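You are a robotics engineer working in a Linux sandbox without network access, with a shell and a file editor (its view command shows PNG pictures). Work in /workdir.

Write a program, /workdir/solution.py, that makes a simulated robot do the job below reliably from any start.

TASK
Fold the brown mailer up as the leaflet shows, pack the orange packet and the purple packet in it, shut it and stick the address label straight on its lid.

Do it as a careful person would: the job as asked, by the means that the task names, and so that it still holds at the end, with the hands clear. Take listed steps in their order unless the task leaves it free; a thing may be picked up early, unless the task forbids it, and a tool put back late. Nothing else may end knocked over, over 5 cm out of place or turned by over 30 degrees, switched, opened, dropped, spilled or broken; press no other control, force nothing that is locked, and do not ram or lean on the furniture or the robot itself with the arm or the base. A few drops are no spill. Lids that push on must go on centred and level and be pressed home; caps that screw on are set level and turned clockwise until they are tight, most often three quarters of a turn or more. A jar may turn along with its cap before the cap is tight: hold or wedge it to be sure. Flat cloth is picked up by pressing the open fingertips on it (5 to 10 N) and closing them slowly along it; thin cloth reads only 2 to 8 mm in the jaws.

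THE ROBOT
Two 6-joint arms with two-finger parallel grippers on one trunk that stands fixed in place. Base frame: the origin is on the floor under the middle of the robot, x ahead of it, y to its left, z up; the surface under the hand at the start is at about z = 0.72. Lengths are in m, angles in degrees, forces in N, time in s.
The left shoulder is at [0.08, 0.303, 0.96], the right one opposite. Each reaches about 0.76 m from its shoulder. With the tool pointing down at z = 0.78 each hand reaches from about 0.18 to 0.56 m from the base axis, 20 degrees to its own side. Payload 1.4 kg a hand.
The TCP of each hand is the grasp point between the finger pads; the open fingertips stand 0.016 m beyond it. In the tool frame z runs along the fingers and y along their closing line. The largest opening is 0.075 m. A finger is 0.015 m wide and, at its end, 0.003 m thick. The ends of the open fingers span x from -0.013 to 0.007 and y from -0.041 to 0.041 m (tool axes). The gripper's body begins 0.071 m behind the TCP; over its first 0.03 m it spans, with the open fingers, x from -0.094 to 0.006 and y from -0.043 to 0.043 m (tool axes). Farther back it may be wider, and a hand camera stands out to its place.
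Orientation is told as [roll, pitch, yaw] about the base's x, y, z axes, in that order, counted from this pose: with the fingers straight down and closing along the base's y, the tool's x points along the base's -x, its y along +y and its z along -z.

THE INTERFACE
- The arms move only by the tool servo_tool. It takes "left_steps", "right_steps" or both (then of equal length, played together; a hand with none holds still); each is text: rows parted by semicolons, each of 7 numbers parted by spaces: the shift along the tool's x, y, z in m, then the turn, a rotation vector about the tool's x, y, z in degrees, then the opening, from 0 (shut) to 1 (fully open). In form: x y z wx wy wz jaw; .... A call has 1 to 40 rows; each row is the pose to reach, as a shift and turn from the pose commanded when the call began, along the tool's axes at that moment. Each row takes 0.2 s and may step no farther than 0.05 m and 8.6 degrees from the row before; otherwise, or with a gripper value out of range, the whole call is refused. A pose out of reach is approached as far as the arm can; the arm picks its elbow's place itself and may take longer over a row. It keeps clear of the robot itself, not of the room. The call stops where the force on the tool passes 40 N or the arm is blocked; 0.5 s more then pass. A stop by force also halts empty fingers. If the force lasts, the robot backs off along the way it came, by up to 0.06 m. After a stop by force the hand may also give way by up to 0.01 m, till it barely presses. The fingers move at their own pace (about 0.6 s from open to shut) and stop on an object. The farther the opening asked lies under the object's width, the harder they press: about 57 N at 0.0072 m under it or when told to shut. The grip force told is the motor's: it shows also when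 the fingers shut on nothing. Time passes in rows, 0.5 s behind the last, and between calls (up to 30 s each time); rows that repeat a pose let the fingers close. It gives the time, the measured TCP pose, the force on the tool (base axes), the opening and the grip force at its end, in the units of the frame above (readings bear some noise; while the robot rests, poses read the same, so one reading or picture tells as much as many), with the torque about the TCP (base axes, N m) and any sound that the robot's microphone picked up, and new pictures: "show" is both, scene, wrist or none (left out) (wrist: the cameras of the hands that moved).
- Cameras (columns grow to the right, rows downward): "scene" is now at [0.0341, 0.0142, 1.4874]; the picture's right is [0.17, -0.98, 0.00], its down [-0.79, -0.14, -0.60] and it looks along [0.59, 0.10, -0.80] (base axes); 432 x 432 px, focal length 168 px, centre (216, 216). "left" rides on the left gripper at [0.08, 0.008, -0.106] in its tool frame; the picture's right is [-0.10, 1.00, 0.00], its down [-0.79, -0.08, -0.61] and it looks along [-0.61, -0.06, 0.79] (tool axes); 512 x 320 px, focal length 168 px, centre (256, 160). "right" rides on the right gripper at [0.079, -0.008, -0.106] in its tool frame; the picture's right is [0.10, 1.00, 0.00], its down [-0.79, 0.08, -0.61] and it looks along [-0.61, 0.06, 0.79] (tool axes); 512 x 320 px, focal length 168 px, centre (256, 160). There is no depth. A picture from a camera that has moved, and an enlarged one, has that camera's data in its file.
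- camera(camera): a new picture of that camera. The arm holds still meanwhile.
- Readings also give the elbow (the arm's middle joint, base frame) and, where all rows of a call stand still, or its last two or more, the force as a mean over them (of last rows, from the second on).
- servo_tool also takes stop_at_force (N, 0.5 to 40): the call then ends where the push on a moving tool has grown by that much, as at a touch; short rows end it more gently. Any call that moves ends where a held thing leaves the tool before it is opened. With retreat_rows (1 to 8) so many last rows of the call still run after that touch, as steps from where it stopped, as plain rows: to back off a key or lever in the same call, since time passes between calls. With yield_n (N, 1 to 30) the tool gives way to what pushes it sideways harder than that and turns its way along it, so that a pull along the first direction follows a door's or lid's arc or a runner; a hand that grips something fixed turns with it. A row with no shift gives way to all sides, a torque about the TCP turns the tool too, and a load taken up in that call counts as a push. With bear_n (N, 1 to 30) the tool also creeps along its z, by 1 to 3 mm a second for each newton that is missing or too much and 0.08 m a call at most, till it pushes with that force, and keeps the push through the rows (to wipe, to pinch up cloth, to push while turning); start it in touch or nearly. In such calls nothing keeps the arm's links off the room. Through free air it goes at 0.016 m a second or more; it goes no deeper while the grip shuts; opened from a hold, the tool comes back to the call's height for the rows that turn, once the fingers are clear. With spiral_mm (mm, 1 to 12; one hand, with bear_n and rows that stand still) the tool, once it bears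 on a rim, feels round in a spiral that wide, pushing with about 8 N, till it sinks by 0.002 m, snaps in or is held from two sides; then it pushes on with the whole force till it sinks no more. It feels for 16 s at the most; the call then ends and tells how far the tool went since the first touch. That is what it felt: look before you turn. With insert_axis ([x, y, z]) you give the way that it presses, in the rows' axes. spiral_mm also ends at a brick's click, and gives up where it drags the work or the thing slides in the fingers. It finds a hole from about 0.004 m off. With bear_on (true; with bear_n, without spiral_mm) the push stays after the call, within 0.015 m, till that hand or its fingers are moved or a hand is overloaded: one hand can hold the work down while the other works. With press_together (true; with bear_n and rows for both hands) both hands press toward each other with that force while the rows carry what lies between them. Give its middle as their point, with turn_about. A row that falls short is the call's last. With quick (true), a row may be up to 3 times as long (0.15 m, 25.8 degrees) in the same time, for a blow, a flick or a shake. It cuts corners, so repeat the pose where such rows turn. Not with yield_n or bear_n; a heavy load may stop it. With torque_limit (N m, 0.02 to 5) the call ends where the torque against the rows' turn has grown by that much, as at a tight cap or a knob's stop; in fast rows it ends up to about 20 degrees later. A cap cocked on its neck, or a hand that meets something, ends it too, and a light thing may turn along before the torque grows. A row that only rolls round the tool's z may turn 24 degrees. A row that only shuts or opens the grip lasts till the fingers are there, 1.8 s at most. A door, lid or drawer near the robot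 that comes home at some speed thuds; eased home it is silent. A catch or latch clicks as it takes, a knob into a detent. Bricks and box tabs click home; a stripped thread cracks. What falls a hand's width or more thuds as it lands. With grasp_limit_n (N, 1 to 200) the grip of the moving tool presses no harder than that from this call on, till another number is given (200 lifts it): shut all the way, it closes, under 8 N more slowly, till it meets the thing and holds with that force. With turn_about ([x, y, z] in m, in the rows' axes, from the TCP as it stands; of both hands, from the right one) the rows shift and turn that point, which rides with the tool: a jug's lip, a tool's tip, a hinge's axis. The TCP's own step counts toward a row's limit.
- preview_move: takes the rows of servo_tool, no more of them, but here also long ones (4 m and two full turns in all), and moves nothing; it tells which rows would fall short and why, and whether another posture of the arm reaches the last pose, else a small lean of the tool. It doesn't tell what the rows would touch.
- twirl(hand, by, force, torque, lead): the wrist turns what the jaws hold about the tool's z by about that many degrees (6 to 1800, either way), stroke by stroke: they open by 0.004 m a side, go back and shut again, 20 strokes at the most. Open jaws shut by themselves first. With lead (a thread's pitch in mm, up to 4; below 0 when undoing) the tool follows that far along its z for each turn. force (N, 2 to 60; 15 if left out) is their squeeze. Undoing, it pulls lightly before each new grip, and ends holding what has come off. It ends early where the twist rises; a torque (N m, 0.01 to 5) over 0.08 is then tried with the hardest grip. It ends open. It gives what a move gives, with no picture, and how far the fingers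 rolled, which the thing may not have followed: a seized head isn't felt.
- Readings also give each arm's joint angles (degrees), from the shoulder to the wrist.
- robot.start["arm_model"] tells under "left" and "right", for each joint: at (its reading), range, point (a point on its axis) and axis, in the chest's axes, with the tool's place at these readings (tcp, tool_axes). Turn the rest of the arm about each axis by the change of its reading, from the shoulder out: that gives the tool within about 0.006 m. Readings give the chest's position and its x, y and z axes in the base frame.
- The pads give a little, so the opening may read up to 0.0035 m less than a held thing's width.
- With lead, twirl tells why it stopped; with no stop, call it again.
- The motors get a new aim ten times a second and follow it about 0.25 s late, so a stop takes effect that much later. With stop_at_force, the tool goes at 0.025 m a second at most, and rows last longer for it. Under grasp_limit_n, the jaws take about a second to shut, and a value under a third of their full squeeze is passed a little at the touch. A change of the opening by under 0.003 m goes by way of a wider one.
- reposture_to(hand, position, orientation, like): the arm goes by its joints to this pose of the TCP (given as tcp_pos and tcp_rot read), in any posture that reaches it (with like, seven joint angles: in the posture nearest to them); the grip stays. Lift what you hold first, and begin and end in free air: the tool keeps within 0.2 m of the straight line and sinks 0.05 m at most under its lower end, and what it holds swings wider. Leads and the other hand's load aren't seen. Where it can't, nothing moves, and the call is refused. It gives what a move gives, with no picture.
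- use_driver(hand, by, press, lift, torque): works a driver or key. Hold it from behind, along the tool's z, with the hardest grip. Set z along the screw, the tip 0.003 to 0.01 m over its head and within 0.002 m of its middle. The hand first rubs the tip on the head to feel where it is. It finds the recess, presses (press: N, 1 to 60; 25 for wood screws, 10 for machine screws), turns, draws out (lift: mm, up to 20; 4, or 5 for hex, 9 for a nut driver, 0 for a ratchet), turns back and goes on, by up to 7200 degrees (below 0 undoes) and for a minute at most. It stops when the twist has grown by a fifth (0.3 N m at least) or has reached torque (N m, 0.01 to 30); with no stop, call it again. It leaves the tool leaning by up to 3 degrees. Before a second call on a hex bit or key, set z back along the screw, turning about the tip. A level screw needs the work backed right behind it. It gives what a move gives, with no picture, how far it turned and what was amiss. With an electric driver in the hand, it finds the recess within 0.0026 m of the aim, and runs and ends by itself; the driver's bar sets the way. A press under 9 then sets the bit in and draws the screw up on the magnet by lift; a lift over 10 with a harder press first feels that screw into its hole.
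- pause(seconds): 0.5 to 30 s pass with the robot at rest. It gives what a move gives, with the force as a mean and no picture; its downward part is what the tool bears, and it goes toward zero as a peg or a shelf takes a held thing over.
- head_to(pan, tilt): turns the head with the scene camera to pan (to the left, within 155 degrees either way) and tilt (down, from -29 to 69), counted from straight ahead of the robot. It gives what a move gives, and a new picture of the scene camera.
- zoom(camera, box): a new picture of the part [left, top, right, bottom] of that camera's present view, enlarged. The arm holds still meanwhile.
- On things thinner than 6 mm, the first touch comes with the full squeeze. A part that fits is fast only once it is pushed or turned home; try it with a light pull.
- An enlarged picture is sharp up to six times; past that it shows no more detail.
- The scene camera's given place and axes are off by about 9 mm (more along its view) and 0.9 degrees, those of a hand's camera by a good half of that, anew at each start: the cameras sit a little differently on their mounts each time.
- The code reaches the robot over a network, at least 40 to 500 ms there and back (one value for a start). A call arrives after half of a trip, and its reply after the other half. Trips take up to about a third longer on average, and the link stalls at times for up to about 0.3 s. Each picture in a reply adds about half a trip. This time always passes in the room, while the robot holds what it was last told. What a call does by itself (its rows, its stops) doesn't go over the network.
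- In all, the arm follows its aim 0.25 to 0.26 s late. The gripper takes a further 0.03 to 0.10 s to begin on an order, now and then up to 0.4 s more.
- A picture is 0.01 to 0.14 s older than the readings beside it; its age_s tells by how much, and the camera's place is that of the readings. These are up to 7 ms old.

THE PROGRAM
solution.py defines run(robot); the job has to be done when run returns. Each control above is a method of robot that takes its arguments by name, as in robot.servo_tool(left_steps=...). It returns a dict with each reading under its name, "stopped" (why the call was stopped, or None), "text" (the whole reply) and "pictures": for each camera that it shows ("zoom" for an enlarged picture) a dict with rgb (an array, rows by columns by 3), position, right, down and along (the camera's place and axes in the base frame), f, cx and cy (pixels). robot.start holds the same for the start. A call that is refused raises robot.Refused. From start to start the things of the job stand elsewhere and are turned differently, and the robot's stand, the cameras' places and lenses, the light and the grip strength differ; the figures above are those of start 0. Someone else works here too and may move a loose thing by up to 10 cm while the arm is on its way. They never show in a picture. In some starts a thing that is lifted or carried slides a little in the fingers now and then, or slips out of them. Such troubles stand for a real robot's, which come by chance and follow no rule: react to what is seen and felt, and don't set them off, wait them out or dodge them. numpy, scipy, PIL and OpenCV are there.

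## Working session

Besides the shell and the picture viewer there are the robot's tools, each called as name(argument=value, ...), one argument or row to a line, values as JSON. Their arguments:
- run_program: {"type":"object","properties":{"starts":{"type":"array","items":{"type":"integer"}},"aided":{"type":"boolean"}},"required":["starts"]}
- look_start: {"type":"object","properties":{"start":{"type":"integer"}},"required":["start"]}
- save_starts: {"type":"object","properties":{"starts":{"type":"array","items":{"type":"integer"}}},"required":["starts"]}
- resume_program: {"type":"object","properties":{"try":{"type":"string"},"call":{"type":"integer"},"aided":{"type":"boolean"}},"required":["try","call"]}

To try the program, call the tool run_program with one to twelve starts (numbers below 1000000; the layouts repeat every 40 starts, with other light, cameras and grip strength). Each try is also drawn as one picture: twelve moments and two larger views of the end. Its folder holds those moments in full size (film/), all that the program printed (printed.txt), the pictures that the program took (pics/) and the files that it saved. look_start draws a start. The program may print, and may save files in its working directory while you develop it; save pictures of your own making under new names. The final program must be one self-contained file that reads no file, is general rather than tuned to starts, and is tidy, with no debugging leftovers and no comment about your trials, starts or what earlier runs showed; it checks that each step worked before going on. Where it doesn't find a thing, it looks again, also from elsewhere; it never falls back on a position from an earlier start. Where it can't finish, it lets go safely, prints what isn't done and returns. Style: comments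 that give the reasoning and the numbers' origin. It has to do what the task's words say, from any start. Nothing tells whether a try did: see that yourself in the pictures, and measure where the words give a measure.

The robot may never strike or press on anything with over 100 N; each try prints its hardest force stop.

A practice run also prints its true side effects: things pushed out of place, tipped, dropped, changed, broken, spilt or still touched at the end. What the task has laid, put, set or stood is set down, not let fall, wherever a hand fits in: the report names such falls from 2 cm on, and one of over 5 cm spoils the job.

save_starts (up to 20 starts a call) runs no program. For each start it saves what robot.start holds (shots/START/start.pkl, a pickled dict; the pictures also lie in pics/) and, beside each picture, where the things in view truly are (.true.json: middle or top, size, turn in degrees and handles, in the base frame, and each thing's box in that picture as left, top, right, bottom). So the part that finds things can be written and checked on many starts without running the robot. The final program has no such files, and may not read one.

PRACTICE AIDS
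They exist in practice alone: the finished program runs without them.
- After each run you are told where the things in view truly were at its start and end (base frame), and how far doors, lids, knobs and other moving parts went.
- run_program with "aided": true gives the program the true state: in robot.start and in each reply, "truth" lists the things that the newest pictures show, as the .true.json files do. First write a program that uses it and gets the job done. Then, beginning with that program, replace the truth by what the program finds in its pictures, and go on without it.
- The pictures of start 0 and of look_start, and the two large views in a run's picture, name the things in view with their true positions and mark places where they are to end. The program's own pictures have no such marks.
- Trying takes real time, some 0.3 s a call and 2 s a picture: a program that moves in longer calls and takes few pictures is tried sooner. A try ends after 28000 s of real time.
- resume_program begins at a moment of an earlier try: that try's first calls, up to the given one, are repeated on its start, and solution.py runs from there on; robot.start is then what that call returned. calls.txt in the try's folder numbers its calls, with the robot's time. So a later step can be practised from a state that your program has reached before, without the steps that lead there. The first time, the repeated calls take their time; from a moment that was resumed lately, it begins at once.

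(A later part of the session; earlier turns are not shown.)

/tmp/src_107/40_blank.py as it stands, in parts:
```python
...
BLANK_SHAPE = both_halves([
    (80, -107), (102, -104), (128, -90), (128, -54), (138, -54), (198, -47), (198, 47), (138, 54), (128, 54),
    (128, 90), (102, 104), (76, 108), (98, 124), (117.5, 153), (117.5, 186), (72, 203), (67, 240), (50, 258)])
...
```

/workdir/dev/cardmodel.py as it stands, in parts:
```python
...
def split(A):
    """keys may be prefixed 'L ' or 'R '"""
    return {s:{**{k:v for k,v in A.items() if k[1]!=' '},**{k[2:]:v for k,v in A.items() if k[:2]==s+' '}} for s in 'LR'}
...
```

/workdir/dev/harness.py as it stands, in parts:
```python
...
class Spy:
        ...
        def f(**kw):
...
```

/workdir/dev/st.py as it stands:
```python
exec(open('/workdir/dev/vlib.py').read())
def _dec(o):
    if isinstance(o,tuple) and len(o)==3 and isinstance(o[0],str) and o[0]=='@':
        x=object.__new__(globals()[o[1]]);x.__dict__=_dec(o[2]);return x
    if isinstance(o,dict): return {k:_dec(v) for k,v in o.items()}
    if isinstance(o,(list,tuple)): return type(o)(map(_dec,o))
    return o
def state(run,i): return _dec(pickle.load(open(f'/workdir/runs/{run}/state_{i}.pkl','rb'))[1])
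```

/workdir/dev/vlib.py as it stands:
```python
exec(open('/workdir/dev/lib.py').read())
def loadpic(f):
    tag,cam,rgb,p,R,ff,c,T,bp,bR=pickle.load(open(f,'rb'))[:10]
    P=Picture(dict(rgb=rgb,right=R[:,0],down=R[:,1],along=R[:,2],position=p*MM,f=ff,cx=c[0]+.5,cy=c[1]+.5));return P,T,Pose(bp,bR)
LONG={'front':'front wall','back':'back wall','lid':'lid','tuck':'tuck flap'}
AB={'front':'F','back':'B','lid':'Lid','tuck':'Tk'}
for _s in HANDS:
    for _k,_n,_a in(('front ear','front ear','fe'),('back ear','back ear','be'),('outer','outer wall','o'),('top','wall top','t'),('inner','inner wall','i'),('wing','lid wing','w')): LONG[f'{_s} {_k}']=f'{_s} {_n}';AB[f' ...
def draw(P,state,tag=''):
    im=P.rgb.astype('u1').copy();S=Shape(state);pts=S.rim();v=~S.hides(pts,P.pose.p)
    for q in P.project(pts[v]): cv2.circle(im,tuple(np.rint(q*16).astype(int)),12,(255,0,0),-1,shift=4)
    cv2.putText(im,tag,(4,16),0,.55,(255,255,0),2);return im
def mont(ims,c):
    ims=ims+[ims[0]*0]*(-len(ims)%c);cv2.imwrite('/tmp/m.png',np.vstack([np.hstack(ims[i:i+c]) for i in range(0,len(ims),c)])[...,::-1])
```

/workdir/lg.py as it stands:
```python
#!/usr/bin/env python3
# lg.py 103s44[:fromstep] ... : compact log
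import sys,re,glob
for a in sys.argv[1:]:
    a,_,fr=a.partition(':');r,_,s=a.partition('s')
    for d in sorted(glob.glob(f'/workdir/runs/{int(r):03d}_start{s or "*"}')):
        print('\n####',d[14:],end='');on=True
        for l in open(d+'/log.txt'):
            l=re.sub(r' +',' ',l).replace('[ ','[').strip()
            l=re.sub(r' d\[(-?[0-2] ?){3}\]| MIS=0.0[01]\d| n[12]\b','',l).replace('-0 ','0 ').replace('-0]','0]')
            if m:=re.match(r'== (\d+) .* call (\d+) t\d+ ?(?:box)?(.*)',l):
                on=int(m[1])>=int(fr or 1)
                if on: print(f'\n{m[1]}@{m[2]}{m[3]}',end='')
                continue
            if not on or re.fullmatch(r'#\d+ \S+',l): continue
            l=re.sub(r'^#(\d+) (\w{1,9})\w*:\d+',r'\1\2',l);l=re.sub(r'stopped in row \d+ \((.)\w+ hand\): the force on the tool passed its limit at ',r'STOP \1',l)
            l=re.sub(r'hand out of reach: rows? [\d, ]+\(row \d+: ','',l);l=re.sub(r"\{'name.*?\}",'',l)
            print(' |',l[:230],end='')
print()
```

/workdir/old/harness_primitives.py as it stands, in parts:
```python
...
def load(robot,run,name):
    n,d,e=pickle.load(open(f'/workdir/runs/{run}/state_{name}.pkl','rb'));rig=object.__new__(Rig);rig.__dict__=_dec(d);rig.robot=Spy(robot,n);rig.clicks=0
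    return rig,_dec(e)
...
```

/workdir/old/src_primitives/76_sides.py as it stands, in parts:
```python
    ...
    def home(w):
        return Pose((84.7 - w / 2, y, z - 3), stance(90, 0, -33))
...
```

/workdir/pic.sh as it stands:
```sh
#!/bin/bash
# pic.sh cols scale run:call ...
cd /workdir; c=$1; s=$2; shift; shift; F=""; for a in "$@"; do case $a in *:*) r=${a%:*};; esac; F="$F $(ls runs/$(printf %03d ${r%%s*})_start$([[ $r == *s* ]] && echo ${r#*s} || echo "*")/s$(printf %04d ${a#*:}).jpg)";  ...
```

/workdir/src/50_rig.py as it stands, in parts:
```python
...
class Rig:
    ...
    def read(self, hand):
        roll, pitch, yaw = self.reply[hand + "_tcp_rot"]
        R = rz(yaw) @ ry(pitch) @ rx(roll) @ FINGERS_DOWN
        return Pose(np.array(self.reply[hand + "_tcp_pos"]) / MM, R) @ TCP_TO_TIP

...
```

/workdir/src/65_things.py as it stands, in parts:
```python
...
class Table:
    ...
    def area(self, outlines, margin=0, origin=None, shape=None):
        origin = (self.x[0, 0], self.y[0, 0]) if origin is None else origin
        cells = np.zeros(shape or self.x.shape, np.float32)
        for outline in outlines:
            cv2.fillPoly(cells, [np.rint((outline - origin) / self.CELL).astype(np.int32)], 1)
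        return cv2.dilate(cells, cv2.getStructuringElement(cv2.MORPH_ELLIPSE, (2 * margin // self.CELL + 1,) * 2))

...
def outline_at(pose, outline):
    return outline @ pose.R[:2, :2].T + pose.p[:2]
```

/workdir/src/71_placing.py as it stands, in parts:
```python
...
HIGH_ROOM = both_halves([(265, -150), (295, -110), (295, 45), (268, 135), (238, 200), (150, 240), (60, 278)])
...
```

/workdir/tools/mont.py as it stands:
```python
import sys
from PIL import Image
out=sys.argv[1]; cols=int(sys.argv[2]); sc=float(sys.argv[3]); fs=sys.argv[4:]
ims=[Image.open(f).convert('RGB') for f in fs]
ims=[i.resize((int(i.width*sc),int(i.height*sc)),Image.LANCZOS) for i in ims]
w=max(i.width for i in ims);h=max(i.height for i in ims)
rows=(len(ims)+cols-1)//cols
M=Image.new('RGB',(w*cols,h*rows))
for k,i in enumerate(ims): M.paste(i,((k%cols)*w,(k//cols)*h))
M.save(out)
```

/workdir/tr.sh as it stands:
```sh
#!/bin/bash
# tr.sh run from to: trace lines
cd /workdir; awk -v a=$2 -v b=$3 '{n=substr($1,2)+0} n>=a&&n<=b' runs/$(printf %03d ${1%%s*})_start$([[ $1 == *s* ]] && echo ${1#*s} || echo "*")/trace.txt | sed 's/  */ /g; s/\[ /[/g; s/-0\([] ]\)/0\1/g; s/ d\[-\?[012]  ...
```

```bash
cd /workdir && ./lg.py 143s153:1 | cut -c1-1800; ./lg.py 143s153:2 | head -3| cut -c1-500; grep pinch_up runs/143_start153/trace.txt | head -20 | sed 's/  */ /g;s/\[ /[/g'; ./lg.py 143s123:2 | cut -c1-1100
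```

```text
#### 143_start153
1@34 [350 -192] 32 | #57 match likeliest:1 [334 388] 12 c0.72 | #58 find orange packet [333 389] 15 c0.88 d[4 1 0] | #59 match likeliest:1 [562 100] 144 c0.80 | #80 match likeliest:1 [334 388] 12 c0.72 | #82 match likeliest:1 [646 288] 156 c0.87 | #83 find purple packet [645 288] 155 c0.96 d[-4 -2 0] | 100lay_ready mv[-3 2 -1] | 127lay_ready mv[-2 2 -2] | 154lay_ready mv[-2 1 -2] | 181lay_ready mv[3 -3 2]
2@202 [374 118] -85 | 209raise_fro d[1 -3 0] | 216raise_fro mv[0 3 -1] d[1 -3 1] | 230raise_fro mv[1 10 -1] d[1 -3 1] | 237raise_fro mv[1 3 0] d[1 -3 0] | 251raise_fro d[1 -3 0] | 258raise_fro d[1 -3 0] | 272raise_fro d[1 -3 0] | 279raise_fro d[1 -3 0] | 286raise_fro d[1 -3 0] | 293raise_fro mv[0 7 -1] | 300raise_fro mv[0 3 -1] d[1 -3 0] | 307raise_fro mv[1 7 -1] d[1 -3 0] | 319square_up mv[4 8 -1] | EXC Failed('the front wall does not stay up') ['raise_front_wall:for attempt in attempts(16, "the front w', 'attempts:raise Failed(complaint)']

#### 143_start153
2@202 [374 118] -85 | 209raise_fro d[1 -3 0] | 216raise_fro mv[0 3 -1] d[1 -3 1] | 230raise_fro mv[1 10 -1] d[1 -3 1] | 237raise_fro mv[1 3 0] d[1 -3 0] | 251raise_fro d[1 -3 0] | 258raise_fro d[1 -3 0] | 272raise_fro d[1 -3 0] | 279raise_fro d[1 -3 0] | 286raise_fro d[1 -3 0] | 293raise_fro mv[0 7 -1] | 300raise_fro mv[0 3 -1] d[1 -3 0] | 307raise_fro mv[1 7 -1] d[1 -3 0] | 319square_up mv[4 8 -1] | EXC Failed('the front wall does not stay up') ['raise_front_wall:for attempt in attempts(16, "th
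#203 t288 pinch_up:9 d[0 -2 1] |l [50 -80 10] e[0 -1 1] F[1 -1 3] w74.0
#204 t290 pinch_up:10 d[0 -2 1] |l [52 -82 -1] e[-1 6 5] F[-1 2 21] w73.5
#205 t291 pinch_up:11 d[0 -0 1] |l [52 -80 -1] e[-1 4 4] F[-2 0 10] w58.1
#206 t293 pinch_up:15 d[0 -2 1] |l [51 -70 11] e[6 -18 9] F[0 -3 5] w44.5
#207 t295 pinch_up:16 d[1 -4 1] |l [50 -80 18] e[0 -1 0] F[-1 4 -3] w73.7
#208 t296 pinch_up:17 d[1 -4 1] |l [110 -80 62] e[1 -2 1] F[-1 3 -2] w73.7
#210 t299 pinch_up:9 d[1 -3 0] |l [50 -80 11] e[0 -1 1] F[2 -2 3] w73.7
#211 t301 pinch_up:10 d[1 -3 0] |l [51 -82 -1] e[-2 6 4] F[1 -2 19] w73.7
#212 t302 pinch_up:11 d[1 -1 0] |l [52 -79 0] e[-1 4 3] F[-2 1 9] w59.2
#213 t304 pinch_up:15 d[1 -4 0] |l [52 -68 14] e[8 -23 15] F[1 -6 7] w45.1
#214 t306 pinch_up:16 d[1 -6 1] |l [51 -79 20] e[0 -1 0] F[-2 5 -2] w73.8
#215 t308 pinch_up:17 d[1 -6 1] |l [110 -80 62] e[0 -1 0] F[-3 3 -1] w73.8
#217 t310 pinch_up:9 d[1 -3 1] |l [51 -80 11] e[1 -1 1] F[0 -1 3] w73.8
#218 t312 pinch_up:10 d[1 -3 1] |l [52 -81 -1] e[-1 6 4] F[-1 -1 16] w73.5
#219 t314 pinch_up:11 d[1 -2 1] |l [52 -78 0] e[0 4 3] F[-4 1 14] w59.8
#220 t315 pinch_up:15 d[1 -1 -0] |l [52 -67 14] e[8 -23 15] F[2 -7 9] w46.6
#221 t317 pinch_up:16 d[1 -2 1] |l [50 -79 21] e[0 -1 1] F[-1 3 -2] w74.2
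#222 t319 pinch_up:17 d[1 -2 1] |l [110 -79 62] e[0 -1 0] F[-2 4 -2] w74.2
#224 t321 pinch_up:9 d[1 -2 1] |l [51 -78 12] e[1 1 1] F[2 -1 2] w74.2
#225 t323 pinch_up:10 d[1 -2 1] |l [53 -80 0] e[0 6 4] F[-1 0 14] w74.1

#### 143_start123
2@185 [379 23] -85 | 192raise_fro mv[0 3 0] F=7. | 199raise_fro mv[0 5 -1] F=14. | 209raise_fro F=24. | 214raise_fro F=45. | 226raise_fro F=87. Lfe=-13. Rfe=-13. | 237square_up mv[1 7 -1]
3@237 [387 25] -86 | ! 245 break_back_crease:13 stopped in row 11 (left hand): the held thing left the tool | ! 250 break_back_crease:18 STOP l45 N | 256break_bac mv[14 36 -10] F=56. Lfe=-8. Rfe=-9. | 270square_up mv[4 8 -2] | 285break_bac mv[5 3 -1] B=22
4@285 [383 18] -88 | 291raise_bac B=79 | 300raise_bac B=88 Lbe=-10 Rbe=-10.
5@301 [382 18] -88
6@301 [382 18] -88 | 303has_moved B=88. Lbe=-10. | 306hold_down Lbe=0/-10 | ! 318 turn_ear:17 STOP r40 N | 327turn_ears mv[-1 11 3] F=26. B=75. Lfe=-1. Rfe=-2. Rbe=89. | 339square_up mv[4 5 0] tilt1 Lbe=-9 | 341has_moved tilt1 | 344hold_down Lbe=0/-10 | EXC Failed('the right ears do not stay turned in') ['turn_ears:for _ in attempts(4, f"the {hand} ears d', 'attempts:raise Failed(complaint)']
```

```bash
cd /workdir && ./pic.sh 4 1 143s153:100 209 279 143s123:256; ./tr.sh 143s123 238 256; grep "break_back_crease:13" -B0 runs/143_start123/stops.txt; cat runs/143_start123/stops.txt | cut -c1-300; python3 - <<'E'
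exec(open('/workdir/dev/st.py').read())
b=state('143_start153',2);print(b.home.p,b.home.yaw,b.table.edge,[np.round(a.offsets,1) for a in b.rig.arms.values()])
import pickle
d=pickle.load(open('/workdir/runs/143_start153/s0209.pkl','rb'));print(d[7]['brown mailer'])
T=b.table;im=np.dstack([T.taken*255,T.area([outline_at(b.home,HIGH_ROOM)])*120,T.area([outline_at(b.home,BLANK_SHAPE)])*255]).astype('u1').transpose(1,0,2)[::-1,::-1]
m=cv2.imread('/tmp/m.png');im=cv2.resize(im,None,fx=2.5,fy=2.5,interpolation=0);cv2.imwrite('/tmp/m.png',np.hstack([m,np.pad(im,((0,m.shape[0]-im.shape[0]),(0,0),(0,0)))]))
E
```

```text
#238 break_back_crease:10 |r [50 78 88] e[2 2 0] F[4 -7 1]
#240 break_back_crease:10 |r [47 75 14] e[-1 -1 2] F[2 -2 3]
#241 break_back_crease:10 |r [49 71 -1] e[-17 17 21] F[4 0 26]
#243 break_back_crease:11 |l [49 -55 31] e[-1 -1 -1] F[-1 0 3] w36.1 H27
#244 break_back_crease:12 |l [50 -54 30] e[0 0 -1] F[0 -1 0] w2.6 H26
#246 break_back_crease:13 tilt1 |l [47 3 107] e[0 -1 1] F[2 -5 0] H28
#247 break_back_crease:14 tilt1 |l [50 -33 81] e[0 -1 2] F[-2 5 -2] H28
#248 break_back_crease:15 tilt1 |r [172 -37 117] e[2 -2 -3] F[0 -3 0]
#251 break_back_crease:18 d[-7 -36 10] tilt23 F=53 Lfe=-3 Rfe=-5 |l [50 -52 31] e[0 2 0] F[-2 1 2]
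#252 hold_flat_side:4 d[-7 -40 10] tilt6 F=36 |r [161 -7 12] e[1 0 0] F[0 -4 3] w72.1
#253 hold_flat_side:4 d[-7 -40 10] F=31 |r [161 -9 0] e[-18 1 21] F[3 -1 26] w72.0
#254 break_back_crease:21 d[-7 -40 10] F=56 Lfe=-8 Rfe=-9 |l [171 -31 121] e[1 4 1] F[0 -1 -1] H26
stopped in row 11 (left hand): the held thing left the tool; the commanded pose is now the measured one
stopped in row 7 (left hand): the force on the tool passed its limit at 45 N (the readings are from after the stop); the commanded pose is now the measured one
stopped in row 7 (right hand): the force on the tool passed its limit at 40 N (the readings are from after the stop); the commanded pose is now the measured one
[375. 125. 720.] -85.0 197.5 [array([-2. ,  0.4, -0.3, -2.3,  1.1,  2.2]), array([-2.1,  0.1,  0.9,  0.7,  0.5,  3. ])]
{'name': 'brown mailer', 'centre': [0.371, 0.127, 0.722], 'size': [0.166, 0.105, 0.003], 'yaw': -83.0, 'tilt': 0, 'foot_top_z': [0.72, 0.723]}
```

View /tmp/m.png

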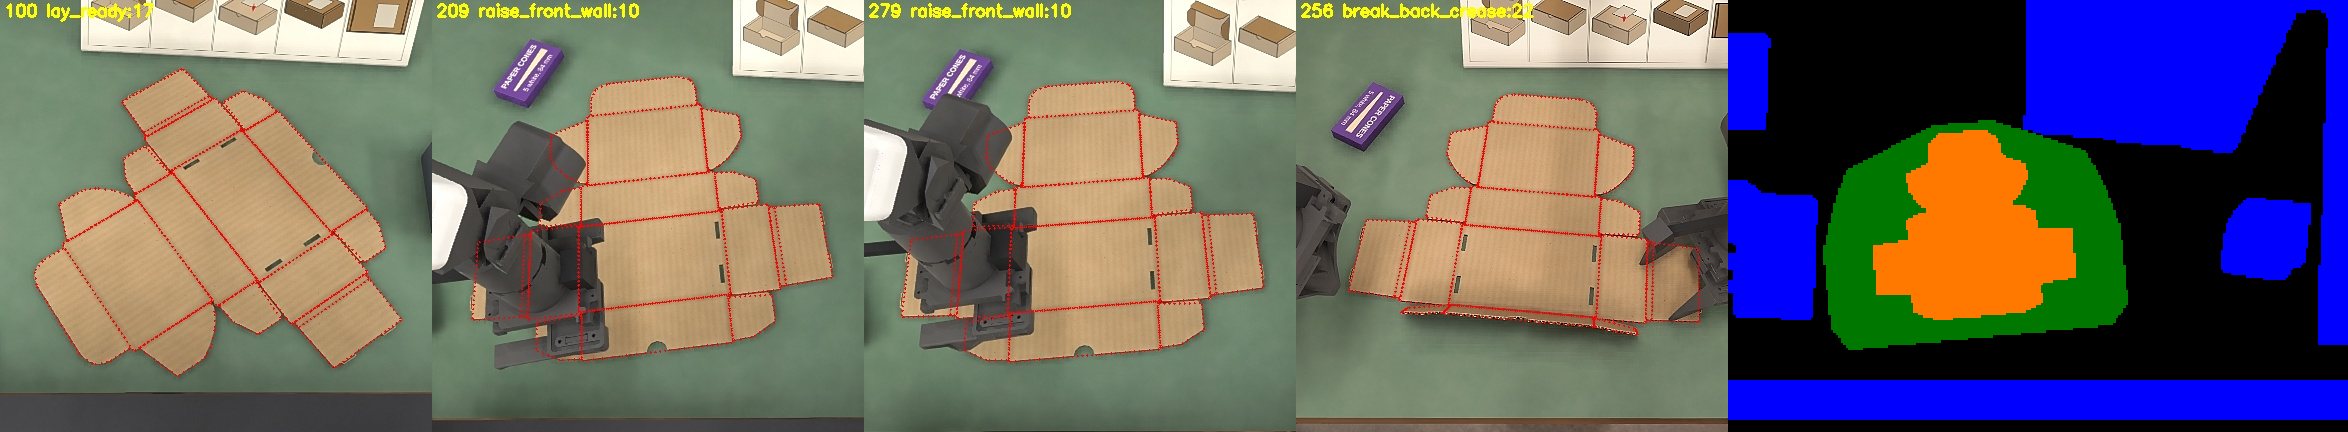

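```bash
cd /workdir && grep -E "pinch_up:1[015] " runs/143_start153/trace.txt | sed 's/  */ /g;s/\[ /[/g;s/ t[0-9]* pinch_up:..//' | paste - - - | cut -c1-200; echo; for r in 143_start123 143_start122 143_start116 143_start137; do grep -E "pinch_up:1[015] " runs/$r/trace.txt | sed 's/  */ /g;s/\[ /[/g;s/ t[0-9]* pinch_up:..//' | paste - - - | cut -c1-200;echo; done; for f in runs/1[34][0-4]_*/trace.txt; do echo -n "$(grep -c 'pinch_up:11' $f) "; done
```

```text
#204 d[0 -2 1] |l [52 -82 -1] e[-1 6 5] F[-1 2 21] w73.5	#205 d[0 -0 1] |l [52 -80 -1] e[-1 4 4] F[-2 0 10] w58.1	#206 d[0 -2 1] |l [51 -70 11] e[6 -18 9] F[0 -3 5] w44.5
#211 d[1 -3 0] |l [51 -82 -1] e[-2 6 4] F[1 -2 19] w73.7	#212 d[1 -1 0] |l [52 -79 0] e[-1 4 3] F[-2 1 9] w59.2	#213 d[1 -4 0] |l [52 -68 14] e[8 -23 15] F[1 -6 7] w45.1
#218 d[1 -3 1] |l [52 -81 -1] e[-1 6 4] F[-1 -1 16] w73.5	#219 d[1 -2 1] |l [52 -78 0] e[0 4 3] F[-4 1 14] w59.8	#220 d[1 -1 -0] |l [52 -67 14] e[8 -23 15] F[2 -7 9] w46.6
#225 d[1 -2 1] |l [53 -80 0] e[0 6 4] F[-1 0 14] w74.1	#226 d[1 -3 1] |l [53 -79 1] e[0 3 3] F[0 -2 8] w56.2	#227 d[0 -9 1] |l [52 -65 13] e[7 -21 14] F[1 -5 8] w44.5
#232 d[1 -3 1] |l [52 -81 0] e[0 4 4] F[-2 -3 13] w74.2	#233 d[1 -2 1] F=2 |l [52 -79 1] e[0 2 4] F[-2 -2 10] w57.6	#234 d[-0 -4 1] |l [51 -68 14] e[7 -23 15] F[2 -6 7] w44.6
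#239 d[1 -3 0] |l [52 -81 1] e[0 3 5] F[0 -5 12] w74.0	#240 d[0 0 0] |l [51 -75 1] e[0 5 3] F[2 -3 5] w52.7	#241 d[0 1 0] |l [51 -67 14] e[6 -23 16] F[-1 -1 6] w44.9
#246 d[1 -2 0] |l [51 -82 0] e[-1 4 4] F[-1 -2 18] w74.0	#247 d[1 -1 0] |l [51 -79 1] e[-1 2 3] F[-1 -4 13] w57.9	#248 d[1 -1 0] |l [51 -68 14] e[7 -23 15] F[0 -2 7] w45.0
#253 d[1 -3 0] |l [51 -81 1] e[0 4 4] F[1 -2 15] w73.4	#254 d[0 0 0] F=0 |l [51 -72 1] e[0 8 2] F[0 -1 8] w46.0	#255 d[0 -1 0] |l [51 -66 14] e[6 -21 15] F[-1 -1 7] w45.2
#260 d[1 -3 0] |l [51 -83 0] e[0 4 5] F[-1 -1 15] w73.6	#261 d[1 -1 0] |l [52 -80 1] e[0 2 3] F[-2 0 12] w56.7	#262 d[1 -1 0] |l [52 -69 14] e[7 -25 15] F[2 -7 8] w44.7
#267 d[1 -2 -0] |l [51 -81 1] e[0 4 5] F[0 -2 16] w73.3	#268 d[1 -1 -0] |l [52 -78 1] e[0 2 3] F[-3 1 8] w55.6	#269 d[1 -1 -0] |l [52 -68 14] e[7 -24 15] F[2 -6 8] w45.3
#274 d[1 -3 -0] |l [51 -83 1] e[0 2 5] F[-2 0 13] w73.7	#275 d[1 1 -0] |l [50 -75 1] e[-1 5 3] F[1 0 2] w45.7	#276 d[1 1 -0] |l [51 -68 14] e[7 -24 15] F[1 -6 11] w45.4
#281 d[1 -3 -0] |l [52 -82 1] e[0 3 5] F[0 0 11] w74.2	#282 d[1 0 -0] |l [51 -76 1] e[-1 5 3] F[1 -1 5] w52.6	#283 d[1 -1 -0] |l [52 -66 14] e[7 -22 15] F[-2 2 8] w44.5
#288 d[1 -3 -0] |l [50 -81 -1] e[-2 6 5] F[0 -4 14] w73.9	#289 d[1 -2 -0] |l [51 -79 0] e[-1 4 3] F[-2 1 10] w59.0	#290 d[1 -8 1] |l [50 -67 14] e[5 -23 15] F[0 -2 11] w47.3
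#295 d[1 -2 -0] |l [50 -83 0] e[-2 3 5] F[0 -2 16] w74.0	#296 d[1 -1 -0] |l [51 -79 1] e[-1 3 4] F[0 -3 10] w58.1	#297 d[1 -3 1] F=2 |l [51 -68 14] e[6 -24 16] F[2 -7 9] w46.5
#302 d[1 -3 0] |l [52 -81 1] e[0 4 5] F[0 -2 15] w73.8	#303 d[1 -3 0] |l [52 -79 1] e[1 2 4] F[-2 -2 15] w57.0	#304 d[0 -8 1] |l [51 -67 13] e[6 -23 15] F[1 -9 9] w44.4
#321 d[1 -2 0] |l [51 -82 1] e[-1 2 5] F[0 -3 18] w73.5	#322 d[1 1 0] |l [50 -74 1] e[-1 6 3] F[0 -3 4] w45.9	#323 d[1 -0 0] |l [51 -66 14] e[6 -22 15] F[1 -6 8] w45.4

#187 d[1 -2 1] |l [52 -83 -2] e[-4 5 7] F[-1 1 26] w73.8	#188 d[1 2 1] |l [52 -80 -2] e[-4 3 5] F[-1 -4 20] w59.4	#189 d[1 -0 1] F=7 |l [53 -75 11] e[5 -20 10] F[-3 2 10] w44.9
#194 d[0 -1 0] |l [51 -80 -1] e[-5 7 7] F[-2 3 20] w73.1	#195 d[1 1 0] |l [52 -78 -1] e[-4 5 5] F[1 -3 15] w62.8	#196 d[0 -4 1] F=39 |l [53 -71 16] e[8 -23 18] F[1 0 16] w51.1

#128 d[1 -0 0] |l [51 -82 -1] e[-5 6 8] F[0 1 22] w73.8	#129 d[1 2 -1] |l [52 -80 -1] e[-4 3 6] F[1 -6 16] w62.2	#130 d[1 3 -1] F=3 |l [53 -69 10] e[6 -14 10] F[0 -3 9] w45.6
#135 d[1 -0 -1] |l [52 -82 -1] e[-5 6 8] F[0 2 22] w73.9	#136 d[2 3 -1] |l [53 -80 -1] e[-4 3 6] F[-1 -2 18] w63.4	#137 d[1 -0 -1] F=15 |l [54 -69 14] e[8 -20 15] F[0 -4 8] w48.0

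#69 d[-0 -1 0] |l [52 -84 0] e[0 5 6] F[-2 3 26] w74.0	#70 d[-0 1 -1] |l [52 -80 0] e[-1 4 4] F[0 -5 22] w61.5	#71 d[0 2 -1] F=4 |l [52 -70 12] e[7 -18 10] F[-1 -1 9] w44.3
#76 d[1 -0 -0] |l [51 -81 0] e[-2 6 5] F[-2 -1 23] w73.3	#77 d[1 1 -0] |l [51 -78 0] e[-2 5 4] F[-1 -4 17] w64.4	#78 d[1 -1 -0] F=14 |l [52 -69 17] e[7 -25 18] F[-3 1 10] w53.7
#83 d[0 -0 0] |l [51 -82 0] e[-1 5 5] F[-2 0 26] w74.4	#84 d[0 2 -1] |l [51 -78 0] e[-2 6 4] F[-1 -6 21] w62.9	#85 d[-0 -3 0] F=48 |l [51 -70 16] e[6 -26 18] F[0 -4 9] w52.7

#92 d[-0 1 -0] |l [52 -80 1] e[0 0 0] F[0 0 13] w73.3	#94 d[1 2 -0] |l [53 -80 0] e[-1 3 3] F[-2 -6 27] w61.5	#95 d[1 2 -0] F=9 |l [53 -72 11] e[7 -20 8] F[1 -2 11] w44.4
#102 d[1 0 -0] |l [51 -81 0] e[0 0 0] F[1 -2 20] w73.3	#103 d[1 1 -0] |l [52 -77 -1] e[-2 4 2] F[-2 -7 26] w63.8	#104 d[1 -4 -0] F=41 |l [52 -70 16] e[8 -25 15] F[-2 -2 12] w51.3

3 2 3 2 4 2 4 1 2 5 0 0 0 0 0 0 0 0 0 0 4 2 2 3 2 2 2 2 2 2 2 6 2 2 2 2 3 2 3 2 2 2 3 2 0 3 2 3 3 2 3 3 2 2 9 2 2 0 2 3 1 2 2 2 5 2 2 5 2 16 
```

```bash
cd /workdir && cat > /tmp/t.py <<'E'
import glob,re,numpy as np
R=[]
for d in sorted(glob.glob('runs/1[34]*_*')):
    try: L=open(d+'/trace.txt').read().split('\n')
    except: continue
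    log=open(d+'/log.txt').read();m=re.search(r'== 2 .*box \[ *(\S+) +(\S+)\]',log)
    if not m: continue
    F=0;k=0
    for i,l in enumerate(L):
        if 'pinch_up:10 ' in l:
            g=lambda l:[float(x) for x in re.findall(r'-?[\d.]+',l.split('|')[1])]
            a,b=g(l),g(L[i+1]);n=int(L[i+4].split()[0][1:])
            mm=re.search(rf'#({n+1}|{n+2}|{n+3}) raise_front.* F=(-?\d+)',log);F2=int(mm[2]) if mm else F
            R.append((d[5:],k,np.hypot(float(m[1])-140,300-abs(float(m[2]))-50),a[2],a[5],a[8],b[8],b[9],F,F2));F=F2;k+=1
A=np.array([r[1:] for r in R]);f=A[A[:,7]<3]
for lo,hi in((0,9),(9,12),(12,15),(15,18),(18,21),(21,50)):
    s=f[(f[:,5]>=lo)&(f[:,5]<hi)];print(lo,hi,len(s),'F2',np.sort(s[:,8]).astype(int),'w',s[:,6].mean().round(1),'Fpress',s[:,4].mean().round(),s[:,4].max())
for r in R:
    if r[1]==3: print([ (int(x[2]),int(x[3]),int(x[5]),int(x[6]),int(x[7]),x[9]) for x in R if x[0]==r[0]][:6],r[0])
E
python3 /tmp/t.py
```

```text
0 9 8 F2 [ 0  0  0  0  0  0  0 11] w 51.2 Fpress 15.0 21.0
9 12 6 F2 [0 0 0 0 0 0] w 58.4 Fpress 18.0 22.0
12 15 9 F2 [ 0  0  0  0  0  3  8  9 12] w 62.7 Fpress 17.0 20.0
15 18 36 F2 [ 0  0  0  0  0  0  0  0  0  0  0  0  0  4  5  5  5  6  7  8  9 10 11 12
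 13 13 13 13 14 14 14 14 14 14 14 15] w 62.8 Fpress 22.0 28.0
18 21 21 F2 [ 0  0  0  0  0  5  5  7  7  8  8  8  8  9 13 13 13 14 14 15 15] w 64.0 Fpress 23.0 26.0
21 50 16 F2 [ 0  0  0  5  5  7  7  7  8  8  8  9  9  9  9 12] w 61.3 Fpress 26.0 30.0
[(295, -1, 22, 11, 58, 0), (295, -2, 18, 12, 62, 8), (295, -2, 20, 13, 62, 14), (295, -2, 15, 13, 57, 19)] 130_start53
[(261, 1, 27, 30, 61, 8), (261, 0, 21, 14, 64, 12), (261, 0, 20, 15, 61, 20), (261, 0, 22, 12, 58, 25)] 130_start57
[(266, -1, 26, 15, 56, 0), (266, -1, 24, 16, 63, 0), (266, -1, 22, 15, 62, 11), (266, -1, 18, 15, 61, 11), (266, -1, 23, 16, 59, 18)] 130_start73
[(197, -1, 27, 16, 58, 0), (197, 0, 24, 16, 60, 10), (197, 0, 25, 12, 60, 10), (197, 0, 24, 6, 53, 18)] 133_start105
[(262, 0, 21, 19, 64, 0), (262, 1, 22, 15, 61, 0), (262, 0, 20, 14, 62, 3), (262, 0, 20, 14, 63, 10), (262, 0, 20, 16, 59, 10), (262, 0, 17, 12, 59, 16)] 133_start97
[(336, -2, 24, 18, 71, 0), (336, -2, 18, 18, 69, 0), (336, -2, 20, 16, 70, 0), (336, -3, 20, 15, 70, 0), (336, -2, 15, 13, 68, 0), (336, -2, 19, 14, 66, 0)] 141_start119
[(254, -1, 26, 16, 61, 0), (254, -1, 19, 15, 64, 0), (254, 0, 19, 14, 64, 9), (254, -1, 21, 15, 65, 14), (254, -1, 21, 17, 62, 21)] 143_start127
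[(199, 0, 23, 21, 60, 0), (199, 0, 24, 18, 64, 0), (199, 0, 20, 15, 60, 0), (199, 0, 21, 7, 54, 11), (199, 0, 20, 8, 57, 17)] 143_start145
[(268, -1, 21, 10, 58, 0), (268, -1, 19, 9, 59, 0), (268, -1, 16, 14, 59, 0), (268, 0, 14, 8, 56, 0), (268, 0, 13, 10, 57, 0), (268, 1, 12, 5, 52, 0)] 143_start153
```

```bash
cd /workdir && cat src/72_walls.py
```

```text
# ------------------------------------------------------ front and back walls
# Card springs back: a crease keeps only a share of the bend that it was given. It is not
# springy at the end, though, and stays wherever it is left within 20 degrees under that set.

KEPT = 0.6                          # the share of its bend that a crease keeps...
SETTING_S = 8                       # ...after it has been held bent for this long
OVERBEND = 88 / KEPT
OTHER = {"left": "right", "right": "left"}


def hold_down(bench, hand, pose, opening=0.0, way=None, is_held=False, force=14):
    """Pin the mailer to the table with this hand alone. Unless the other hand has it in its jaws
    meanwhile, look before that whether it is still there, and afterwards where it has slid to."""
    way = [(point, opening) for point in (ASIDE, *(way or [pose.shifted(85 * Z)]), pose.shifted(9 * Z))]
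    for holder in HANDS:
        bench.let_go(holder)
    for _ in () if is_held else attempts(4, "the mailer does not lie still"):
        square_up(bench, 15)
        bench.go({hand: way[:2]})
        if not bench.has_moved():
            break
        bench.rig.move(**{hand: bench.rig.aim(hand).shifted(60 * Z)})
    bench.go({hand: way[1:]})
    # The tips bear first, so that leaning on does not drag the mailer.
    bench.go({hand: [(pose.shifted(-2 * Z), opening, -push * Z) for push in (0, force)]}, 5)
    bench.ways_out[hand] = way[-2::-1]
    if not is_held:
        bench.look()


def hold_floor(bench, hand):
    """Let this hand take over the holding, unless it holds the mailer already."""
    if not (hand in bench.ways_out and bench.rig.arms[hand].in_step and is_at(bench.box, bench.home, 18)):
        hold_down(bench, hand, Pose((22, 13, CARD), stance(182, 34, -15)))


def pinch_up(bench, hand, tilt, lean):
    """Lift the flat front wall with one hand: one finger pins the floor behind the crease, the
    other closes on the wall's edge 65 mm away, and the hand rocks back on the first finger from
    `tilt` to `lean`. Returns the tilt that suits the next pinch."""
    def rocked(angle, width):
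        return placed((50, -42, CARD), stance(180, 8, angle), (0, -width / 2, 0))

    press, span, wide = (0, 0, -14), 65, 74
    start, end = rocked(tilt, wide), rocked(lean / 2, span)
    bench.go({hand: [(start.shifted(z * Z), wide) for z in (30, 8)]})
    bench.go({hand: [(start.shifted(-2 * Z), wide), (start.shifted(-2 * Z), wide, press)]}, 5)
    bench.go({hand: [(rocked(tilt, span), span - 20, press)]}, rest=3, grasp_limit_n=14)
    width = bench.rig.width(hand)
    # If the jaws shut too far, either the pinning finger bore too lightly or the other passed over the edge.
    amiss = (width < span - 3) * (1 if bench.tip(hand).p[1] - width / 2 < -103 else -1.5)
    bench.go({hand: [(rocked(a, span - a / 10), span - 20, press) for a in np.linspace(tilt, lean, 6)[1:]]})
    bench.go({hand: [(end, span - 20, press), (end, wide), (end, wide), (rocked(lean / 3, wide).shifted(10 * Z), wide)]})
    bench.go({hand: [(start.shifted((60, 0, 60)), wide)]}, grasp_limit_n=200)
    return tilt + amiss


def press_over(bench, hand, on_wall, side, most):
    """Press the back (`side` 1) or front (-1) wall on to the angle `most`, which the tips' place tells.
    Its ears meet the flat side panels at 135 degrees and have to bend back, which takes 10 to 20 N."""
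    force, outward = 3.0, 0.0
    while force < 22:
        _, y, z = bench.tip(hand).p
        angle = atan2(z - CARD / 2, side * y - 52.5) + 2
        if angle > most - 0.5:
            break
        normal, along = np.array([(0, -side * sin(angle), cos(angle)), (0, side * cos(angle), sin(angle))])
        # The tips creep along the card under any slanting push, so the push is steered against that.
        outward += 0.1 * (on_wall(angle).p - bench.tip(hand).p) @ along
        force += np.clip((most - angle) / 4, 1.2, 2.5)
        bench.go({hand: [(on_wall(angle + 3), 0, force * normal + outward * along)]}, 8, rest=3)
    bench.rig.wait(SETTING_S)


def on_front_wall(angle):
    """The fingers' side against the wall's edge, or, once it leans in, their tips on its face."""
    depth = np.interp(angle, (35, 60, 105, 150), (18, 20, 13, 10))
    wall, axes = folded("front", {"front": angle}), stance(180, 28, np.interp(angle, (105, 150), (0, -8)))
    if angle < 102:
        return placed(wall @ (40, -107.2, 0), axes, flank(-1, depth))
    return placed(wall @ (40, depth - 107.2, 0), axes, flank(-1, 0) + (angle > 135) * front_edge(0))


def draw_front_wall_up(bench, hand, rest):
    """Low down, the wall's edge only rises by friction, with a finger that pushes hard on it. This
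    is done beside the thumb notch, nearly in line with the holding hand, or the mailer would turn."""
    def on_edge(angle, clear=0.0):
        edge = folded("front", {"front": angle}) @ (24, -107.2 - clear, 0)
        return placed(edge, stance(180, 20, lean), flank(-1, min(depth + max(angle - 45, 0) / 2.5, 20)))

    # The finger leans under the edge as far as the robot's chest lets it.
    lean, depth = np.interp(bench.box.p[0], (312, 370), (6, -11)), min(54.7 * sin(rest) - 4, 16)
    for _ in range(5):
        bench.go({hand: [on_edge(rest, 10).shifted(50 * Z)]})
        bench.rig.get_in_step(hand)
        bench.go({hand: [on_edge(rest, 10).shifted(z * Z) for z in (12, 6, 0)]})
        if bench.rig.arms[hand].in_step:
            break
        lean += 4
    bench.go({hand: [on_edge(rest)] + [(on_edge(a), 0, np.interp(a, (30, 88), (9, 5)) * Y)
                                       for a in (rest, *np.linspace(rest, 88, 8))]}, 7, rest=10)
    bench.go({hand: [on_edge(70), on_edge(45, 8), on_edge(45, 8).shifted(45 * Z), ASIDE]}, 20)


def push_front_wall(bench, hand, rest, most):
    start = on_front_wall(rest).shifted(-12 * Y)
    bench.go({hand: [start.shifted(50 * Z), start]})
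    bench.go({hand: [(on_front_wall(a), 0, 3.5 * np.array((0, sin(max(a, 80)), cos(max(a, 80)))))
                     for a in np.arange(140, rest, -14)[::-1]]}, 8)
    press_over(bench, hand, on_front_wall, -1, most)
    end = on_front_wall(70)
    bench.go({hand: [on_front_wall(120), on_front_wall(95), end, end.shifted(50 * Z), ASIDE]}, 20)


def raise_front_wall(bench):
    hand, most, tilt, enough = nearer_hand(bench.home.p[1]), OVERBEND, -3, 14
    for attempt in attempts(16, "the front wall does not stay up"):
        rest = bench.angles["front"]
        if rest > 84.5 - (most - OVERBEND) / 5:
            break
        if rest < enough:
            bench.let_go(OTHER[hand])
            square_up(bench, 22)
            tilt, enough = pinch_up(bench, hand, tilt, 33 if attempt else 26), 14
            bench.look(hand, {"front": 15})
            continue
        if OTHER[hand] not in bench.ways_out or not is_at(bench.box, bench.home, 24):
            hold_down(bench, OTHER[hand], Pose((46, 48, CARD), stance(180, 40, -1)), 64)
        if rest < 36:
            draw_front_wall_up(bench, hand, rest)
            bench.look(hand, {"front": 48})
            # If the finger has missed the edge, another pinch has to lift it higher.
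            enough = 23
        else:
            push_front_wall(bench, hand, rest, most)
            most += np.clip((87 - bench.look(hand, {"front": 89})["front"]) / KEPT, 0, 5)
    bench.let_go(OTHER[hand])
    square_up(bench, 9)


def on_wing_edge(angle, depth, clear=0.0, sag=0.0):
    """The fingers at the wing's far edge, by which the lid and the back wall are lifted as one."""
    wing = folded("wing", {"back": angle, "lid": sag})
    axes = stance(*blend(angle, {8: (70, -5, -30), 22: (75, 0, -42), 32: (78, 5, -42), 55: (80, 10, -30), 100: (85, 12, -5)}))
    if angle > 90:
        return placed(wing @ (86, 198 - depth, -clear), axes, front_edge(0))
    return placed(wing @ (86, 198 + clear, 0), axes, front_edge(depth))


def swing_back_wall(bench, hand, rest):
    bench.go({hand: [on_wing_edge(rest + 12, 0, 20).shifted(60 * X), on_wing_edge(rest, 0, 15),
                     on_wing_edge(rest, 30, 12), on_wing_edge(rest, 30)]}, 15)
    # A crease resists the more the faster it is bent, and the lid's own crease bears over half of that.
    bench.go({hand: [(on_wing_edge(a, np.interp(a, (rest, 90), (30, 22)), sag=7), 0, -1.5 * Y)
                     for a in np.linspace(rest, 137, 10)]}, 4)
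    bench.rig.wait(SETTING_S)
    bench.go({hand: [*(on_wing_edge(a, 22) for a in (125, 110, 95, 80, 70)), on_wing_edge(70, 0).shifted(70 * X)]})


def on_back_wall(angle, force=0.0):
    axes = stance(*blend(angle, {65: (90, 48, 15), 90: (90, 45, 8), 130: (90, 25, -5)}))
    pose = placed(folded("back", {"back": angle}) @ (55, 97, 0), axes, front_edge(0))
    return pose, 0, force * np.array((0, -sin(angle), cos(angle)))


def push_back_wall(bench, hand, rest, most):
    behind = on_back_wall(min(rest, 82) - 12)[0]
    way = [Pose((165, 40, 115), stance(100, 30, -10)), Pose(behind.p + (90, 16, 22), stance(90, 35, -5)),
           Pose(behind.p + (40, 12, 12), stance(90, 45, 5)), behind]
    bench.go({hand: way})
    bench.go({hand: [on_back_wall(a, 3) for a in np.arange(136, rest, -14)[::-1]]}, 8)
    press_over(bench, hand, lambda angle: on_back_wall(angle)[0], 1, most)
    bench.go({hand: [on_back_wall(a) for a in np.arange(most - 20, 80, -20)] + way[::-1] + [ASIDE]}, 15)


def hold_flat_side(bench, hand, is_held=False):
    """The lid will swing over all of the floor, so the mailer is held from beside it, with fingers
    wide apart, or it would turn about them. The hand's camera passes over the lid's wing."""
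    if hand not in bench.ways_out or not is_at(bench.box, bench.home, 30):
        hold_down(bench, hand, hand_at((160, -7, CARD), 17, 21, 17), 72, is_held=is_held, force=17)


def break_back_crease(bench):
    """No finger gets under the flat lid. So the back wall is pinned, and the floor is lifted
    by the front wall instead; once the floor is down again, the lid stands off the table."""
    def gripping(lift, depth=25):
        front = bench.angles["front"] - min(lift / 3, 18)
        wall = crease("back", lift).inverse() @ folded("front", {"front": front})
        return Pose(wall @ (50, depth - 107.2, CARD / 2), wall.R @ rx(90) @ stance(180, 29, 0))

    hand = nearer_hand(bench.home.p[1])
    for attempt in attempts(4, "the back wall does not lift"):
        hold_down(bench, OTHER[hand], Pose((48, 76, CARD), stance(180, 32, -4)))
        bench.go({hand: [(gripping(0, depth), 36) for depth in (-25, 25)]})
        bench.go({hand: [gripping(0)]}, rest=3)
        bench.go({hand: [(gripping(a), 0, 3 * np.array((0, sin(a), cos(a)))) for a in range(8, 49, 8)]}, 12, rest=22)
        bench.go({hand: [gripping(a) for a in (38, 28)]}, 15)
        bench.let_go(OTHER[hand])
        # The work so far has pushed the mailer away, maybe with its flap against something.
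        bench.box = bench.box.shifted(np.clip(bench.home.p[0] - bench.box.p[0], -25, -3) * X)
        bench.go({hand: [gripping(a) for a in (24, 10, 0)]}, 12)
        # The lid outweighs the floor, which has to be held before it is let go.
        hold_flat_side(bench, OTHER[hand], is_held=True)
        bench.go({hand: [(gripping(0, depth), 30) for depth in (25, 25, -25)] + [ASIDE]})
        if bench.look(hand, {"back": 28})["back"] > 19 - attempt:
            break


def raise_back_wall(bench):
    hand, most = nearer_hand(bench.home.p[1]), OVERBEND
    for attempt in attempts(8, "the back wall does not stay up"):
        rest = bench.angles["back"]
        if rest > 87 - attempt:
            break
        hold_flat_side(bench, OTHER[hand])
        if rest < 62:
            swing_back_wall(bench, hand, rest)
            # A lid that is too low gets pressed down rather than lifted.
            if bench.look(hand, {"back": 78})["back"] < 26:
                break_back_crease(bench)
        else:
            push_back_wall(bench, hand, rest, most)
            most += np.clip((88 - bench.look(hand, {"back": 89})["back"]) / KEPT, 0, 4)
    bench.let_go(OTHER[hand])
```

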